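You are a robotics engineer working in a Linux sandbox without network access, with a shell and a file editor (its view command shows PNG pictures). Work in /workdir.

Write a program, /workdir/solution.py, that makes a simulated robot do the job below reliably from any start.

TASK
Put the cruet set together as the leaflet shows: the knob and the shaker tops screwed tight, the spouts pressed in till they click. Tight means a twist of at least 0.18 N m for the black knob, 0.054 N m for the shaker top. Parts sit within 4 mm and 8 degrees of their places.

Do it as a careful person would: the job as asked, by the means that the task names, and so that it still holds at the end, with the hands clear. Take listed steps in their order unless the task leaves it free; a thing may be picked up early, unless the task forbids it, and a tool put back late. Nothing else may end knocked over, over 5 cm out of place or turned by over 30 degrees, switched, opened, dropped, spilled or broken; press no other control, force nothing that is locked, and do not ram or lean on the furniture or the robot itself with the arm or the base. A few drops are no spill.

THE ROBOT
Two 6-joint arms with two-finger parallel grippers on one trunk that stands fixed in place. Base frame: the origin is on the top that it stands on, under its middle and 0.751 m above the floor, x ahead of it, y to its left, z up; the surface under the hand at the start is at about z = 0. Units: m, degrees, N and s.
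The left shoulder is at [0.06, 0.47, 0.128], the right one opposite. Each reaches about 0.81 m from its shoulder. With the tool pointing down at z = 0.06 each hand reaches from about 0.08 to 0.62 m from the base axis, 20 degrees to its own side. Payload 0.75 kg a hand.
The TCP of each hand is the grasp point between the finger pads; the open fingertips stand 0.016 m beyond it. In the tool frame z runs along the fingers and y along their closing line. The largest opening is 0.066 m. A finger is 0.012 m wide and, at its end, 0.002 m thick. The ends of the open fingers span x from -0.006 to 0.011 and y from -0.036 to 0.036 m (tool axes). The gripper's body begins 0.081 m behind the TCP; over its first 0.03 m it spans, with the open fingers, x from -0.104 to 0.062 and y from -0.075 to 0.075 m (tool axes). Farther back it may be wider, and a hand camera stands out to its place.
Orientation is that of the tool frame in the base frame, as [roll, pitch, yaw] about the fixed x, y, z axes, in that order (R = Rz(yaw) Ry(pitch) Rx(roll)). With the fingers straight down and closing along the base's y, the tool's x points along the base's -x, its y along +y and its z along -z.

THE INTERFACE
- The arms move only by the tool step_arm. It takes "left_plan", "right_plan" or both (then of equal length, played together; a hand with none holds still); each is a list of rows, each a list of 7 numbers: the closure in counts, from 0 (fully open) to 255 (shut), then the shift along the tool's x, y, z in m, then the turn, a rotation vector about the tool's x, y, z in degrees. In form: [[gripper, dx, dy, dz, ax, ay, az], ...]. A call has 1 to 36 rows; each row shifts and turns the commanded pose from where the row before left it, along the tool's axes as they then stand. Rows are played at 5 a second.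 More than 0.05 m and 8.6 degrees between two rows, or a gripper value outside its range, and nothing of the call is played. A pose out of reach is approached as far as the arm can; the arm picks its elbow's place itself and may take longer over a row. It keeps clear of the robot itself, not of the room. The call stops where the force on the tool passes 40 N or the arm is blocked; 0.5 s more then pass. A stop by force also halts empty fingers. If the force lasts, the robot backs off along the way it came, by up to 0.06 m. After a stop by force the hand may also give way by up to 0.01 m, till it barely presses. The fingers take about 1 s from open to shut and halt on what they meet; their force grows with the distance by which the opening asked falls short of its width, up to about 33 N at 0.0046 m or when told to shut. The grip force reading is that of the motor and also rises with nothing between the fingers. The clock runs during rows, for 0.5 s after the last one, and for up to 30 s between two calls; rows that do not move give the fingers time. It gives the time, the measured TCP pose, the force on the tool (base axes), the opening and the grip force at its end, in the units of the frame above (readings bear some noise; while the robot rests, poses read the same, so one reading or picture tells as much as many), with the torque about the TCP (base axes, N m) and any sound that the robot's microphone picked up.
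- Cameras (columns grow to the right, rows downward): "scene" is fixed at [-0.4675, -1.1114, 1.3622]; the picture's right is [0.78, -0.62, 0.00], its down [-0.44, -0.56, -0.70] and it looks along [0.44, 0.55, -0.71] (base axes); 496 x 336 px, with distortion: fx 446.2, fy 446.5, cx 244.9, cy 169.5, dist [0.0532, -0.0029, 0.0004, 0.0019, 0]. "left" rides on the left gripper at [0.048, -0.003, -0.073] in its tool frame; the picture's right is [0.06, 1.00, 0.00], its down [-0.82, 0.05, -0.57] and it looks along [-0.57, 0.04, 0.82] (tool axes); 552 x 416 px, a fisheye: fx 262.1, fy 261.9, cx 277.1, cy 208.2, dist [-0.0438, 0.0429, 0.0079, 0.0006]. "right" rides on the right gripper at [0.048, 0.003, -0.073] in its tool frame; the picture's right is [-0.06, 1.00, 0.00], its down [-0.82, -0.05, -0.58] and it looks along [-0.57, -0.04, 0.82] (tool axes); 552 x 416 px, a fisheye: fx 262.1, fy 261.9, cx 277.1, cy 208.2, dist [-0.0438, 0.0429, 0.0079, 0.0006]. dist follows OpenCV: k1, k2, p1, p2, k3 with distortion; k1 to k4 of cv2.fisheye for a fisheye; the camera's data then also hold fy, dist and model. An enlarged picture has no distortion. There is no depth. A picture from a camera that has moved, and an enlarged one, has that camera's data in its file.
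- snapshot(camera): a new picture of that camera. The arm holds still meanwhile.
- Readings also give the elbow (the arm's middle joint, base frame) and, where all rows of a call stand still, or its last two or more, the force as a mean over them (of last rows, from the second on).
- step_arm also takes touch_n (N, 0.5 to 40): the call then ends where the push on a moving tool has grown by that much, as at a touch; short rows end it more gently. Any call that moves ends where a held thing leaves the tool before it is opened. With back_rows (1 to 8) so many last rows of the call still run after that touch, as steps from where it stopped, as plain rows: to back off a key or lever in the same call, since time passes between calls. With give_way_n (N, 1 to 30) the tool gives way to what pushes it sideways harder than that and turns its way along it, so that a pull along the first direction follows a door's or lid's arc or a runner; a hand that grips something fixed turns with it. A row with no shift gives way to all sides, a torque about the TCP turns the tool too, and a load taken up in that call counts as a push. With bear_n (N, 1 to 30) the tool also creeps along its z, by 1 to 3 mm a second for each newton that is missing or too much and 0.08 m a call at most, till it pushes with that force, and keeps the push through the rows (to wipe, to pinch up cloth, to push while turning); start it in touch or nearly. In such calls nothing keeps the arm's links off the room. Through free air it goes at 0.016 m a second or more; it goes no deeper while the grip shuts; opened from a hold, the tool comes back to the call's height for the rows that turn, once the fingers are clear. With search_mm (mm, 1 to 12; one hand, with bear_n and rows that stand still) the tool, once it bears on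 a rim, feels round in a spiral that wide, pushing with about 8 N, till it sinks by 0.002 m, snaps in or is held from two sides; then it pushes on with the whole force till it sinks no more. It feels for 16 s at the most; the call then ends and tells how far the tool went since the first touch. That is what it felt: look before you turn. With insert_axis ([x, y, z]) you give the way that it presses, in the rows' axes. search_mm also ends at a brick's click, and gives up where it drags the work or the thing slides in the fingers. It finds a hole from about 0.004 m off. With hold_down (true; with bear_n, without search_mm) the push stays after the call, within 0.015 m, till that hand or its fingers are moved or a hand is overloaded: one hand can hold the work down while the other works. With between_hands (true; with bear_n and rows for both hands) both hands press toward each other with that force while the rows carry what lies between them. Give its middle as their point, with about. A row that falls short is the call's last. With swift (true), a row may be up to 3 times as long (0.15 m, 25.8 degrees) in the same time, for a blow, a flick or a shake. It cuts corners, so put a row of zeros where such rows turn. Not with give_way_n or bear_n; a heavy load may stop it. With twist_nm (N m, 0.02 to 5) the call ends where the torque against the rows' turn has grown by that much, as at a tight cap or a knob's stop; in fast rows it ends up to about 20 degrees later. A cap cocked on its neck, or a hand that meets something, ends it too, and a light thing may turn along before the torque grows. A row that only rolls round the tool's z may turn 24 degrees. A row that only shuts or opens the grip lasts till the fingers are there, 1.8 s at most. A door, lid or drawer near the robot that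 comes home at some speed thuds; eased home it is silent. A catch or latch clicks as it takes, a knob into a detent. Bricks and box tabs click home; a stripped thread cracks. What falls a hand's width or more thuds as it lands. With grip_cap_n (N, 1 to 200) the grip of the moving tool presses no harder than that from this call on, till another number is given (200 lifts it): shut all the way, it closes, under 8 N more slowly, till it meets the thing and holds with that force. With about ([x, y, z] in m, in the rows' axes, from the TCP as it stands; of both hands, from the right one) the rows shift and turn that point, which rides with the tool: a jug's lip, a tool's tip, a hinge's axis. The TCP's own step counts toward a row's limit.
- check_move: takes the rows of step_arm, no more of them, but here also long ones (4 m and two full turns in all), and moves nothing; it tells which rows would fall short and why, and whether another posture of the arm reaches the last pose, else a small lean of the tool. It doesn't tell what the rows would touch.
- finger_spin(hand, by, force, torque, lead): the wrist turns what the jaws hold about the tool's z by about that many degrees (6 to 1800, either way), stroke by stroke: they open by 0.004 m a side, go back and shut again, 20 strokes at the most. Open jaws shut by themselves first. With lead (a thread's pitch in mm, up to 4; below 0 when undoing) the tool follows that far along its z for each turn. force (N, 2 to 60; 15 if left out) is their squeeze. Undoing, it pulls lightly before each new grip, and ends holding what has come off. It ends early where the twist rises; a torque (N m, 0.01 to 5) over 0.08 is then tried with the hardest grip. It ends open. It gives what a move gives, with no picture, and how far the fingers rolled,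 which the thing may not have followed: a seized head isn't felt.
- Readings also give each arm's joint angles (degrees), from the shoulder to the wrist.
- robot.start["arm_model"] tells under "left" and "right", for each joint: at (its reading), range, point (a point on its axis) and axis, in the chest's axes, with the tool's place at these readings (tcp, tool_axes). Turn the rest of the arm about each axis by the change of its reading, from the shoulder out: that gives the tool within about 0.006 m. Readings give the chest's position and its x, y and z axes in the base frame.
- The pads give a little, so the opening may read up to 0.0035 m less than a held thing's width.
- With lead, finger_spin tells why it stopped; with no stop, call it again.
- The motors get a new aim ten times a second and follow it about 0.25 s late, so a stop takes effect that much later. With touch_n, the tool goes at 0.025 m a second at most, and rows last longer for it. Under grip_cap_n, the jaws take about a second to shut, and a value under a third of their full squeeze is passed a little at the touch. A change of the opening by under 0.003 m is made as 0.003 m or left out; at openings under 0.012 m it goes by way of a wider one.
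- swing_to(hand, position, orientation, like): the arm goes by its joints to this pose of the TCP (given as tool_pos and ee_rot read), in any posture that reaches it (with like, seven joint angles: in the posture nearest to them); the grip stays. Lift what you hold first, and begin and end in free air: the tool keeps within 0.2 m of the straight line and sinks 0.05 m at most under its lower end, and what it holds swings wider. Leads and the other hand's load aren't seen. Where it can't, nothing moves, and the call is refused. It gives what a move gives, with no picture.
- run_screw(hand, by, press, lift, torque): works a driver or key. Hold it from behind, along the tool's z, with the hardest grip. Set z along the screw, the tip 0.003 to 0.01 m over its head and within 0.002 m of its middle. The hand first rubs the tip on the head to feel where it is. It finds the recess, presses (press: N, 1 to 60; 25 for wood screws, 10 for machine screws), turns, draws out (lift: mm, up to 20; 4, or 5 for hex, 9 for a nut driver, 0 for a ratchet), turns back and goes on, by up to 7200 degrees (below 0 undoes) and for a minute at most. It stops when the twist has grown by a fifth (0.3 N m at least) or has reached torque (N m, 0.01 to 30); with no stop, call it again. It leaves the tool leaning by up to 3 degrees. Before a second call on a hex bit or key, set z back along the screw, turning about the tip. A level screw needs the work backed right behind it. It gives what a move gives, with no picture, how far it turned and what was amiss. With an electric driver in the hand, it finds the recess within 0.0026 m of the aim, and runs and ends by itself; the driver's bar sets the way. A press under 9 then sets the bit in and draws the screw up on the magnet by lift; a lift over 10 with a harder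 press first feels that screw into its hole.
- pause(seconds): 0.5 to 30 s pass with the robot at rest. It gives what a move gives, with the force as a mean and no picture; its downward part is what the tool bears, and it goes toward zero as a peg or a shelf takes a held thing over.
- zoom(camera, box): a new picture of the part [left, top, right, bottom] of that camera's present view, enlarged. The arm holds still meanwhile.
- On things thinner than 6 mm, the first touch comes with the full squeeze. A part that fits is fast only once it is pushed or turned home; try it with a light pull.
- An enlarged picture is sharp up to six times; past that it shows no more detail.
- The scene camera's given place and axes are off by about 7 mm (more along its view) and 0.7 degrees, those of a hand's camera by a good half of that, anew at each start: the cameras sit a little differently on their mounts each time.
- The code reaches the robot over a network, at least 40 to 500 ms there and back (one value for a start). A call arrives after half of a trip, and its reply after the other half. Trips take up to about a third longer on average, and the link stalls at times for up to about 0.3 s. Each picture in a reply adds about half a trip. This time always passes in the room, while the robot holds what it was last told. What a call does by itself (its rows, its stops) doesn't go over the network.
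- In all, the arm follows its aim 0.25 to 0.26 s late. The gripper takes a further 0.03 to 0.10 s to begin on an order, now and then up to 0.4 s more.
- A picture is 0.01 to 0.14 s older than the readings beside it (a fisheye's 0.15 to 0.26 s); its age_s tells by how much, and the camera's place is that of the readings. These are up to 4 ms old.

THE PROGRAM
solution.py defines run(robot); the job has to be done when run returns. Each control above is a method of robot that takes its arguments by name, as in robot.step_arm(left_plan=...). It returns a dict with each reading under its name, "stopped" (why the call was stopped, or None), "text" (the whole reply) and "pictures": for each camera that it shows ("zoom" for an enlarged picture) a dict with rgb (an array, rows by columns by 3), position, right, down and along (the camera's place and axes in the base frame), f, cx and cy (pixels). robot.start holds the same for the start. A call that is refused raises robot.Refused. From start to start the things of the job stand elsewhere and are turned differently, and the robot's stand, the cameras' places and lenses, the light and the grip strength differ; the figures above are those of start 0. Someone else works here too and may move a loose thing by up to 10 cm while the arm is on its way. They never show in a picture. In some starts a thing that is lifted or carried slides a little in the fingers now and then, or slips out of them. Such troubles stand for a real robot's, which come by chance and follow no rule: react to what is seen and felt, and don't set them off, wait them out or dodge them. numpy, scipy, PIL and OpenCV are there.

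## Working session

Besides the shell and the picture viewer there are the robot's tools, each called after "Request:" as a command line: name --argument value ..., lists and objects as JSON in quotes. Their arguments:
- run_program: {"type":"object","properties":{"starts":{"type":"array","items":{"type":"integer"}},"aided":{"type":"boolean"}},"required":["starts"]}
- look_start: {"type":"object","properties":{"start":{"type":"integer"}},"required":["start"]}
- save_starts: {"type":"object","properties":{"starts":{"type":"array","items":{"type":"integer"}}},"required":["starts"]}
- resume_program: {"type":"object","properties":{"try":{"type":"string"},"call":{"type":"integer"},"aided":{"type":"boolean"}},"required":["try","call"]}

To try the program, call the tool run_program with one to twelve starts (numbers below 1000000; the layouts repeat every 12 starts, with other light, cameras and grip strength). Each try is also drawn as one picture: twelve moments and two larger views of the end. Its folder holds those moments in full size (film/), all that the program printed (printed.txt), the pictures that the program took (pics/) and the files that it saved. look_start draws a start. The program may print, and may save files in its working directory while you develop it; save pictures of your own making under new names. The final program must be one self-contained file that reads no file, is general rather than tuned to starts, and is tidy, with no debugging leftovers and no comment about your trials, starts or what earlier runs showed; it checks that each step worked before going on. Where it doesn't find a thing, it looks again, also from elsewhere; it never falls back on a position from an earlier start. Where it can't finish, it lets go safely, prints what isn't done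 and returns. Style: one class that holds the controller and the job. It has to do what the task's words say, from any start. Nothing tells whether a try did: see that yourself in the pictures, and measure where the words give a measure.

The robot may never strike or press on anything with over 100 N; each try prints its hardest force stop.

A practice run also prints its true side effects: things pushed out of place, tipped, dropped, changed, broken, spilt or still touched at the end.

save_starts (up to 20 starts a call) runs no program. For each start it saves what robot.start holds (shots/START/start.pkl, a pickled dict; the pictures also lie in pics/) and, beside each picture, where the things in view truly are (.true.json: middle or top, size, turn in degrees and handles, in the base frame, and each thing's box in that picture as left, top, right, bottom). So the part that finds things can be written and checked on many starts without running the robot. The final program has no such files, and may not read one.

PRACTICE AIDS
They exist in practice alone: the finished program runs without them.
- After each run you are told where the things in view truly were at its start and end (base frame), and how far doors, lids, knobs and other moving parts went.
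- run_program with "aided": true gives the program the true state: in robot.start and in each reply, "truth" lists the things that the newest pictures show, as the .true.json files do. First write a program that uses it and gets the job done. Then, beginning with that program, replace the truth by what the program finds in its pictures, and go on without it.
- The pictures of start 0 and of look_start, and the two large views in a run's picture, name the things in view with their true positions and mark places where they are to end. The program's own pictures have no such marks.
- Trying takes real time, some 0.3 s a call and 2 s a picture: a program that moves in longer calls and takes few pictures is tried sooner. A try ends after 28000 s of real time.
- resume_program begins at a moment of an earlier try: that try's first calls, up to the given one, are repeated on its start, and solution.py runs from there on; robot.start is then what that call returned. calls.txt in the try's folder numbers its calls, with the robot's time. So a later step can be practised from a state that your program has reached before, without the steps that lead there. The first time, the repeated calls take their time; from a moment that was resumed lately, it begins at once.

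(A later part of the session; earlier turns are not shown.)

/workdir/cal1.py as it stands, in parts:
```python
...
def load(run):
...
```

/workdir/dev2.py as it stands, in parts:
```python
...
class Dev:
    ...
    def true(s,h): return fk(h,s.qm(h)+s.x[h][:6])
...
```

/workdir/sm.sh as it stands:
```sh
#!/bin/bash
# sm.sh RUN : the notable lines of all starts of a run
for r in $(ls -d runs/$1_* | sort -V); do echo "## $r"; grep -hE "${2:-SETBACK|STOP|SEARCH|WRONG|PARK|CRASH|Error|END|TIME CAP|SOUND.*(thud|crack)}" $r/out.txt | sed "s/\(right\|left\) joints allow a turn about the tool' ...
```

```bash
cd /workdir; for r in runs/064_*; do echo "## $r"; grep -A5 "rim check" $r/out.txt | awk '/rim check/{p=1;s=""} p&&/register|see_in_seat/{sub(/^\[[^]]*\] */,""); sub(/ rot .*/,""); if($1=="register"){s=s" reg "$4"/"$6}else{s=s" | "$4"/"$6; sub(/.* d /,""); s=s" "$0}} /RIM/{p=0; print $1, s, "=>", $5,$6,$7,$8,$9,$10,$11,$12}'; done; ./sm.sh 064 'SETBACK|STOP|WRONG|PARK|CRASH|END|SOUND.*(thud|crack)' 200 | grep -v "drop onto"
```

```text
## runs/064_start116
[294  reg 0.84/72 | 0.78/42 [ 0.1 -0.2  7.2] => False knob [0, 0, 8] t0  
[317  reg 0.86/74 | 0.74/42 [ 0.4 -0.1  7.1] => False knob [0, 0, 7] t0  
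[823  reg 0.69/31 | 0.79/44 [-0.   0.   6.1] => False top 1 [0, 1, 6] t0 
[847  reg 0.60/37 | 0.77/43 [0.2 0.2 6. ] => False top 1 [0, 2, 6] t1 
[961  reg 0.67/28 | 0.73/49 [ 0.  -0.   6.3] => False top 2 [14, 52, 0] t0 
[1076  reg 0.76/25 | 0.80/33 [0.2 0.  6.5] => False top 3 [30, 101, 0] t0 
## runs/064_start122
[269  reg 0.82/43 | 0.77/54 [ 0.7 -0.5  7.2] => False knob [0, 0, 7] t0  
[290  reg 0.83/70 | 0.72/50 [-0.4  0.2  7.1] => False knob [0, 0, 7] t0  
[689  reg 0.73/23 | 0.73/36 [-0.1 -0.1  6.1] => False top 1 [-52, 142, -62] t0 
[713  reg 0.65/19 | 0.70/34 [0.2 0.1 6.2] => False top 1 [-52, 142, -62] t0 
[816  reg 0.66/22 | 0.72/44 [0.2 0.  6.3] => False top 2 [-43, 192, -62] t0 
[926  reg 0.66/32 | 0.75/42 [-0.1 -0.   6. ] => False top 3 [-34, 243, -62] t0 
## runs/064_start27
[247  reg 0.85/68 | 0.80/49 [-0.5  0.2  7.2] => False knob [1, 0, 7] t0  
[266  reg 0.86/69 | 0.65/43 [0.4 0.4 7.1] => False knob [0, 0, 7] t0  
[696  reg 0.73/19 | 0.68/40 [-0.1  0.1  6. ] => False       
[718  reg 0.71/19 | 0.74/34 [-0.2 -0.1  6.1] => False       
[824  reg 0.77/36 | 0.74/46 [0.  0.1 6.2] => False       
[947  reg 0.75/40 | 0.77/48 [ 0.1 -0.1  6.2] => False       
## runs/064_start28
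[248  reg 0.86/65 | 0.73/42 [0.4 0.7 7.2] => False knob [0, 0, 7] t0  
[268  reg 0.82/66 | 0.63/46 [0.1 0.3 7.1] => False knob [0, 0, 7] t0  
[656  reg 0.63/23 | 0.78/36 [0.1 0.1 6. ] => False top 1 [-90, 248, -72] t0 
[678  reg 0.66/36 | 0.50/47 [-0.1  0.2  4.1] => False top 1 [-90, 248, -72] t0 
[781  reg 0.55/28 | 0.78/50 [-0.2  0.1  8. ] => False top 2 [-82, 299, -72] t0 
[903  reg 0.78/40 | 0.73/46 [ 0.2 -0.1  5.8] => False top 3 [-75, 349, -72] t0 
## runs/064_start29
[293  reg 0.82/69 | 0.75/39 [0.1 0.2 7. ] => False knob [0, 0, 7] t0  
[314  reg 0.77/61 | 0.58/45 [ 0.3 -0.3  7.2] => False knob [0, 0, 7] t0  
[720  reg 0.58/16 | 0.72/43 [-0.2 -0.1  6. ] => False       
[741  reg 0.59/27 | 0.68/43 [-0.   0.1  5.9] => False       
[845  reg 0.62/39 | 0.75/47 [ 0.3 -0.   7.4] => False       
[968  reg 0.74/38 | 0.81/45 [0.1 0.1 6. ] => False       
## runs/064_start30
[310  reg 0.83/72 | 0.72/31 [0.1 0.  7.4] => False knob [0, 0, 7] t0  
[333  reg 0.81/53 | 0.72/40 [0.1 0.1 7.2] => False knob [0, 0, 7] t0  
[718  reg 0.71/35 | 0.84/45 [-0.   0.   6.1] => False top 1 [-19, 315, -62] t0 
[741  reg 0.70/38 | 0.82/44 [-0.2  0.2  5.8] => False top 1 [-19, 315, -62] t0 
[872  reg 0.63/27 | 0.76/50 [0.1 0.1 6.1] => False top 2 [-15, 365, -62] t0 
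[982  reg 0.80/36 | 0.77/47 [ 0.1 -0.   5.9] => False top 3 [-11, 416, -62] t0 
## runs/064_start27
[1173 2567s c181] SETBACK the lid does not go into its place @ fit_part>put_in>feed
[1230 2702s c191] END fitted 18 pot [3, -1, 0] t0; liner [3, -1, 0] t0; lid [3, -1, 0] t0; dipper [3, 0, 0] t0
## runs/064_start28
[1164 2518s c190] END fitted 18 top 1 [-89, 245, -72] t0; top 2 [-82, 297, -72] t0; top 3 [-75, 348, -72] t0
## runs/064_start29
[110 342s c72] PARK liner
[1212 3062s c205] END fitted 18 
## runs/064_start30
[132 351s c71] PARK knob
[836 1822s c165] STOP step_arm move_straight lift_out stopped in row 5 (left hand): the held thing left the tool; the commanded pose is now the measured one |  stopped in row 5 (left hand): the held t
[836 1822s c165] SETBACK the left arm was stopped: stopped in row 5 (left hand): the held thing left the tool; the commanded pose is now the measured one @ fit_part>put_in>fetch>pick>pick>lift_out>mov
[1210 2618s c207] END fitted 18 top 1 [-19, 312, -62] t0; top 2 [-14, 364, -62] t0; top 3 [-10, 416, -62] t0; liner [3, -2, 0] t0
## runs/064_start116
[80 195s c48] PARK salt
[590 1263s c146] SETBACK the spout 1 was not gripped properly @ fit_part>put_in>fetch>pick>pick>grip
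[1326 2733s c234] END fitted 18 top 2 [15, 52, 0] t0; top 3 [30, 102, 0] t0; lid [3, -1, 0] t1; dipper [4, 0, 0] t1
## runs/064_start122
[1195 2560s c194] END fitted 18 top 1 [-51, 140, -62] t0; top 2 [-43, 191, -62] t0; top 3 [-34, 243, -62] t0
```

```bash
cd /workdir && cat t_sight.py; python3 t_sight.py 064; python3 t_sight.py 060
```

```text
import re,glob,sys,numpy as np,collections
R=collections.defaultdict(list)
for d in sorted(sum((glob.glob('runs/%s_start*'%r) for r in sys.argv[1:]),[])):
    try: L=open(d+'/out.txt').read().split('\n')
    except: continue
    for i,l in enumerate(L):
        m=re.search(r'sight_in (\w+) sup (\S+) n (\d+) d \[(.*?)\].*sh \[(.*?)\]',l)
        if m and 'steer' in L[i+1]:
            k=i
            while 'sight_in' in L[k] or 'register' in L[k]: k-=1
            regs=[re.search(r'sup (\S+) n (\d+)',x).groups() for x in L[k:i] if 'register' in x]
            e=i
            while e<len(L) and not re.search('DONE|SETBACK|strokes|pressed',L[e]): e+=1
            R[m.group(1)].append((float(m.group(2)),[float(x) for x in m.group(4).split()],[float(x) for x in m.group(5).split()],regs,sum('circle' in x for x in L[i:e]),d[5:],l.split()[0],e<len(L) and 'SETBACK' in L[e]))
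for k,v in R.items():
    D=np.array([x[1] for x in v]); print(k,len(v),'sup',np.percentile([x[0] for x in v],[0,5,50]).round(2),'dz',np.percentile(D[:,2],[0,5,50,95,100]).round(1),'dxy',np.percentile(np.hypot(D[:,0],D[:,1]),[50,95,100]).round(1),'own n',np.percentile([int(x[3][0][1]) for x in v],[5,25,50]),'views',np.bincount([len(x[3]) for x in v]),'circles',np.bincount([x[4] for x in v]))
for k in ('top','knob'):
  for x in R[k]:
    if x[4]>2 or x[7] or x[0]<.66: print(k,*x)
rack 6 sup [0.55 0.57 0.67] dz [0.  0.1 1.  1.8 1.8] dxy [0.6 1.7 1.8] own n [31.25 33.   36.5 ] views [0 0 6] circles [2 1 0 1 1 0 0 0 1]
stem 6 sup [0.85 0.86 0.9 ] dz [0.1 0.1 0.1 2.1 2.2] dxy [1.5 2.  2. ] own n [ 6.75 27.5  29.5 ] views [0 0 5 1] circles [3 0 2 1]
collar 6 sup [0.83 0.84 0.86] dz [0.1 0.2 0.6 1.2 1.2] dxy [0.6 1.6 1.7] own n [ 6.75  9.5  18.5 ] views [0 0 4 2] circles [1 1 4]
knob 12 sup [0.76 0.76 0.8 ] dz [1.3 1.5 2.  3.5 3.6] dxy [1.7 2.9 3.1] own n [0. 0. 5.] views [ 0  0  0 12] circles [0 8 2 2]
oil 6 sup [0.74 0.74 0.77] dz [0.5 0.6 1.8 2.7 2.9] dxy [0.6 1.7 1.9] own n [ 7.25 31.25 44.  ] views [0 0 5 1] circles [3 0 0 3]
vinegar 6 sup [0.66 0.66 0.76] dz [0.7 0.8 1.6 2.3 2.4] dxy [1.  2.3 2.6] own n [ 0.   4.  16.5] views [0 0 3 3] circles [6]
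spout 12 sup [0.73 0.73 0.76] dz [0.4 0.5 1.4 2.5 3.2] dxy [1.2 2.4 2.5] own n [ 9.   20.25 29.  ] views [0 0 8 1 3] circles [12]
salt 6 sup [0.72 0.72 0.76] dz [-0.5 -0.5  0.7  1.1  1.1] dxy [1.  2.3 2.5] own n [ 7.  11.  17.5] views [0 0 1 5] circles [6]
pepper 6 sup [0.71 0.72 0.76] dz [0.4 0.4 1.  2.4 2.8] dxy [0.9 2.3 2.7] own n [10.75 13.5  15.5 ] views [0 0 0 6] circles [4 2]
sugar 6 sup [0.76 0.76 0.8 ] dz [0.6 0.6 1.2 2.4 2.6] dxy [1.4 2.2 2.4] own n [ 9.5 11.5 13. ] views [0 0 0 6] circles [6]
top 24 sup [0.7  0.71 0.78] dz [-3.1 -0.8  1.6  2.9  2.9] dxy [1.2 2.8 3.3] own n [ 7.15 15.75 22.5 ] views [ 0  0  0 24] circles [ 0 22  1  0  1]
pot 6 sup [0.83 0.83 0.85] dz [0.5 0.6 1.8 2.3 2.4] dxy [1.1 1.9 2.1] own n [21.25 22.75 26.5 ] views [0 0 2 3 1] circles [6]
liner 6 sup [0.82 0.82 0.86] dz [-0.2  0.1  1.4  2.4  2.4] dxy [1.5 3.  3.2] own n [ 9.75 39.25 41.  ] views [0 0 5 1] circles [3 0 1 0 0 0 1 0 0 1]
lid 7 sup [0.64 0.69 0.82] dz [-0.6 -0.4  0.7  1.1  1.1] dxy [1.7 3.6 3.6] own n [ 8.3 13.5 19. ] views [0 0 7] circles [4 0 0 0 1 1 0 0 1]
dipper 6 sup [0.71 0.73 0.79] dz [0.4 0.5 1.4 3.8 4.3] dxy [2.7 3.4 3.4] own n [50.25 54.   54.5 ] views [0 0 6] circles [6]
top 0.8 [-0.7, 1.5, 1.4] [0.7, 0.6, 0.6] [('0.64', '26'), ('0.70', '53'), ('0.64', '53')] 1 064_start116 [818 True
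top 0.84 [1.0, 0.8, 2.2] [1.5, 0.4, 0.3] [('0.52', '8'), ('0.68', '60'), ('0.67', '49')] 1 064_start122 [683 True
top 0.78 [0.9, 0.8, 1.6] [0.2, 0.7, 0.2] [('0.70', '50'), ('0.63', '35'), ('0.63', '49')] 1 064_start27 [691 True
top 0.72 [-0.2, -1.7, 2.4] [3.1, 0.6, 0.7] [('0.55', '21'), ('0.64', '39'), ('0.69', '56')] 1 064_start28 [650 True
top 0.79 [-0.1, -0.8, 1.2] [2.8, 0.1, 0.4] [('0.46', '19'), ('0.57', '52'), ('0.66', '54')] 1 064_start29 [713 True
top 0.77 [-2.1, -1.4, 1.6] [0.3, 0.6, 1.8] [('0.68', '31'), ('0.62', '52'), ('0.66', '54')] 4 064_start29 [837 False
top 0.88 [0.4, -2.3, 2.5] [1.4, 0.0, 0.1] [('0.58', '16'), ('0.56', '50'), ('0.72', '56')] 1 064_start30 [713 True
knob 0.82 [-1.7, -0.2, 1.8] [0.6, 0.9] [('0.00', '0'), ('0.66', '16'), ('0.68', '17')] 3 064_start116 [286 True
knob 0.8 [-0.3, 1.7, 2.0] [2.2, 0.2, 0.9] [('0.72', '8'), ('0.61', '17'), ('0.62', '17')] 2 064_start122 [263 True
knob 0.76 [-0.7, -1.1, 2.4] [1.7, 1.1, 2.3] [('0.74', '15'), ('0.44', '17'), ('0.59', '16')] 3 064_start122 [283 False
knob 0.8 [0.2, 2.4, 1.9] [2.3, 1.1, 0.6] [('0.72', '14'), ('0.57', '12'), ('0.69', '17')] 1 064_start27 [242 True
knob 0.79 [-0.8, 0.5, 3.2] [2.0, 1.1, 0.4] [('0.79', '16'), ('0.61', '16'), ('0.62', '17')] 1 064_start28 [243 True
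knob 0.78 [-3.0, 0.9, 2.1] [0.3, 1.4] [('0.00', '0'), ('0.52', '16'), ('0.64', '17')] 1 064_start29 [286 True
knob 0.81 [-0.1, -0.9, 3.5] [1.2, 0.6] [('0.21', '2'), ('0.55', '8'), ('0.66', '17')] 1 064_start30 [304 True
rack 13 sup [0.49 0.49 0.66] dz [0.2 0.3 1.  1.8 2.3] dxy [0.7 2.3 2.4] own n [ 0. 19. 29.] views [ 0  0 11  2] circles [5 4 1 1 0 1 0 0 1]
stem 12 sup [0.77 0.79 0.86] dz [-1.9 -0.9  0.6  2.2  2.6] dxy [1.1 2.1 2.3] own n [13.65 26.   31.5 ] views [ 0  0 12] circles [3 4 2 1 2]
collar 12 sup [0.81 0.81 0.84] dz [-1.4 -0.8  0.5  1.5  2.1] dxy [1.  2.8 4.1] own n [ 6.75 16.5  26.5 ] views [0 0 5 7] circles [2 5 1 2 2]
knob 12 sup [0.75 0.76 0.79] dz [1.3 1.3 2.  3.4 3.7] dxy [1.7 3.1 4.1] own n [0. 0. 6.] views [0 0 2 9 1] circles [ 0 12]
oil 13 sup [0.48 0.62 0.78] dz [-0.9 -0.4  1.2  3.   3.4] dxy [1.3 2.  2.2] own n [ 0. 24. 30.] views [0 0 9 4] circles [11  1  0  0  0  0  0  0  1]
vinegar 12 sup [0.67 0.68 0.74] dz [-0.4 -0.2  1.1  2.3  2.6] dxy [1.7 2.9 3.1] own n [ 0. 11. 16.] views [0 0 5 7] circles [12]
spout 24 sup [0.72 0.73 0.76] dz [-2.3 -0.4  1.   3.2  6.8] dxy [1.6 2.6 2.9] own n [ 5.15  8.   32.5 ] views [ 0  0 17  7] circles [23  0  0  1]
salt 12 sup [0.75 0.75 0.79] dz [-1.  -0.6  0.8  2.2  2.5] dxy [1.5 2.8 2.9] own n [14.2  18.75 19.  ] views [0 0 4 8] circles [11  1]
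pepper 12 sup [0.66 0.68 0.74] dz [0.  0.1 1.3 2.2 2.3] dxy [1.7 2.8 3.1] own n [17.  19.  21.5] views [ 0  0  1 11] circles [12]
sugar 12 sup [0.74 0.75 0.79] dz [-0.1  0.2  1.   2.3  2.7] dxy [1.4 2.7 3.4] own n [14.55 16.   17.5 ] views [ 0  0  1 11] circles [11  1]
top 36 sup [0.63 0.65 0.78] dz [-2.5  0.7  1.8  3.8  4.3] dxy [1.4 2.3 2.8] own n [ 3.75 11.5  25.  ] views [ 0  0 28  7  1] circles [ 0 30  3  0  0  2  1]
pot 12 sup [0.72 0.76 0.86] dz [0.1 0.2 1.4 2.4 2.5] dxy [1.6 3.  4. ] own n [18.55 20.75 24.  ] views [0 0 5 2 5] circles [12]
liner 12 sup [0.84 0.85 0.88] dz [-0.1 -0.1  1.   1.5  1.6] dxy [1.6 3.1 4.4] own n [21.4  35.75 40.  ] views [ 0  0 11  1] circles [3 1 1 0 1 0 2 0 3 0 0 1]
lid 12 sup [0.6  0.62 0.82] dz [-0.7 -0.7  0.8  2.2  2.5] dxy [1.6 3.6 4.3] own n [ 3.85 11.5  19.5 ] views [0 0 9 3] circles [5 2 1 0 1 0 0 1 1 0 0 1]
dipper 12 sup [0.75 0.76 0.78] dz [-0.4 -0.3  0.4  2.1  2.1] dxy [2.3 3.8 5. ] own n [51.55 54.   54.5 ] views [ 0  0 12] circles [12]
top 0.65 [-1.9, 0.3, 2.8] [1.8, 2.9] [('0.56', '28'), ('0.65', '34')] 5 060_start84 [807 False
top 0.68 [-1.2, -0.4, 2.7] [1.1, 1.4] [('0.56', '34'), ('0.72', '48')] 5 060_start88 [863 False
top 0.63 [-1.3, -1.2, 3.7] [0.8, 1.8] [('0.62', '32'), ('0.64', '52')] 6 060_start89 [844 False
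top 0.65 [-0.1, -0.9, -2.5] [2.4, 0.3] [('0.77', '12'), ('0.67', '58')] 1 060_start92 [1224 False
```

```bash
cd /workdir && ls runs/064_start116 | grep -v ck_; grep -h "END fitted" runs/060_*/out.txt runs/057_*/out.txt | sed 's/top [123] \[[^]]*\] t[0-9]*;\?//g' | cut -c1-200; python3 - <<'EOF'
import json,glob
f=sorted(glob.glob('/workdir/shots/0/pics/*true.json'))
d=json.load(open(f[0])); print(f[0], json.dumps(d)[:900])
EOF
```

```text
calls.txt
film
film.png
out.txt
pics
printed.txt
solution.py
tr
views.pkl
[1286 2662s c230] END fitted 18  
[1139 2460s c197] END fitted 18    dipper [3, 1, 0] t0
[1213 2558s c235] END fitted 18    lid [2, -3, 0] t0; dipper [3, -2, 0] t0
[1117 2328s c179] END fitted 18 
[1149 2326s c201] END fitted 18 oil [3, 2, 0] t0; spout 1 [3, 2, 0] t0; pepper [-1, 3, 0] t0;    liner [1, 3, 0] t2; lid [1, 4, 0] t2; dipper [1, 3, 0] t2
[1238 2754s c246] END fitted 18 
[1240 2571s c229] END fitted 18   
[1236 2988s c266] END fitted 18 
[1271 2620s c293] END fitted 18  
[1475 3387s c347] END fitted 18   dipper [1, 3, 0] t0
[1141 2341s c205] END fitted 18 liner [2, -3, 0] t1; lid [2, -3, 0] t1; dipper [3, -2, 0] t1
[1370 2826s c274] END fitted 18  
[1199 2506s c221] END fitted 18   
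[1235 2860s c256] END fitted 18    dipper [3, 1, 0] t0
[1248 3314s c263] END fitted 18 
[1142 2355s c221] END fitted 18 
[1235 2658s c243] END fitted 18 pot [2, -4, 0] t0; liner [2, -4, 0] t0; lid [2, -3, 0] t0
[1145 2447s c208] END fitted 18 
[1861 4503s c664] END fitted 13 oil [-1, 3, 0] t0; spout 1 [-1, 3, 0] t0
[1294 2925s c246] END fitted 18 oil [-1, 3, 0] t0; spout 1 [-1, 3, 0] t0;  
[1365 3154s c329] END fitted 18 
[1101 2288s c204] END fitted 18 liner [0, 3, 0] t0; lid [0, 3, 0] t0; dipper [0, 4, 0] t0
[1126 2261s c217] END fitted 18    lid [-1, 3, 0] t0; dipper [0, 3, 0] t0
[1178 2640s c237] END fitted 18   
/workdir/shots/0/pics/000_left.true.json {"time_s": 0.0, "things": [{"name": "cruet stand", "centre": [0.282, 0.007, 0.091], "size": [0.24, 0.15, 0.182], "yaw": -92.0, "tilt": 0, "foot_top_z": [0.0, 0.182], "box": [130, 14, 370, 159]}, {"name": "holed rack", "centre": [0.376, 0.29, 0.036], "size": [0.224, 0.134, 0.052], "yaw": -90.0, "tilt": 0, "foot_top_z": [0.01, 0.062], "box": [355, 119, 507, 224]}, {"name": "wooden stem", "centre": [0.274, 0.39, 0.058], "size": [0.022, 0.021, 0.095], "yaw": -90.0, "tilt": 0, "foot_top_z": [0.01, 0.105], "box": [488, 118, 546, 158]}, {"name": "white collar", "centre": [0.269, 0.325, 0.015], "size": [0.032, 0.03, 0.01], "yaw": -90.0, "tilt": 0, "foot_top_z": [0.01, 0.02], "box": [457, 101, 482, 128]}, {"name": "oil bottle", "centre": [0.419, -0.165, 0.064], "size": [0.044, 0.044, 0.108], "yaw": 56.0, "tilt": 0, "foot_top_z": [0.01, 0.118], "box": [96, 205, 126, 228]}, {"name": "vinegar bottle
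```

View /workdir/runs/064_start116/film.png

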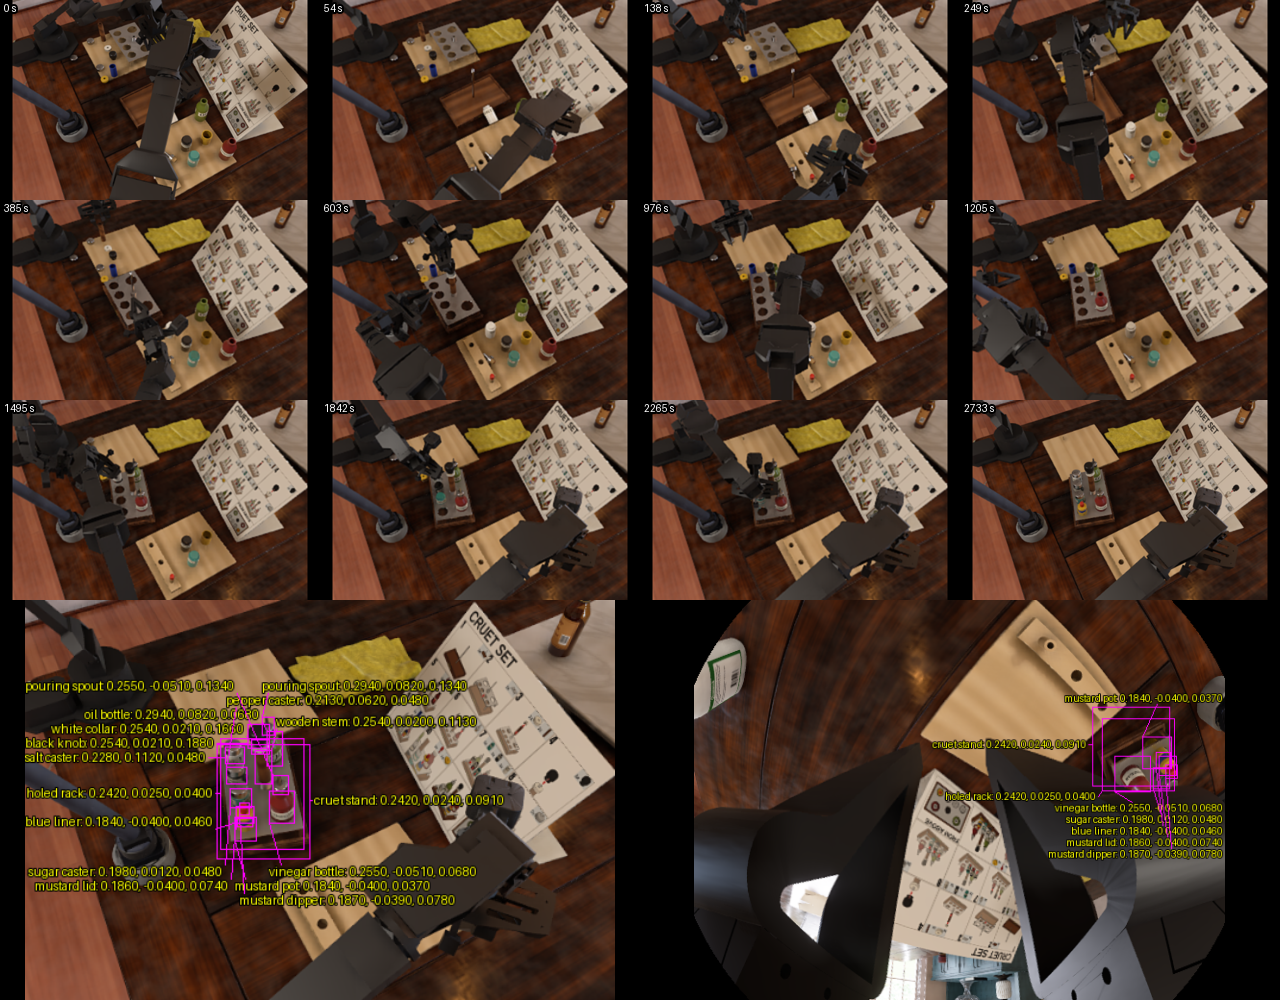

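```bash
cd /workdir && cat src/*.py > solution.py; rm -f resume.txt keep_views; python3 lint.py solution.py; python3 -m py_compile solution.py && cp solution.py final_v3.py && cp -r src src_bak12; grep -nE "open\(|pickle|truth|import os|/workdir" solution.py; tail -5 solution.py; awk 'length>135' solution.py | wc -l
```

```text
unused top ['_', 'run']
Setback unused methods []
CruetAssembler unused methods ['__init__']
attrs never read []
long lines []
            print("The hands could not be brought clear.")


def run(robot):
    CruetAssembler(robot).assemble()
0
```

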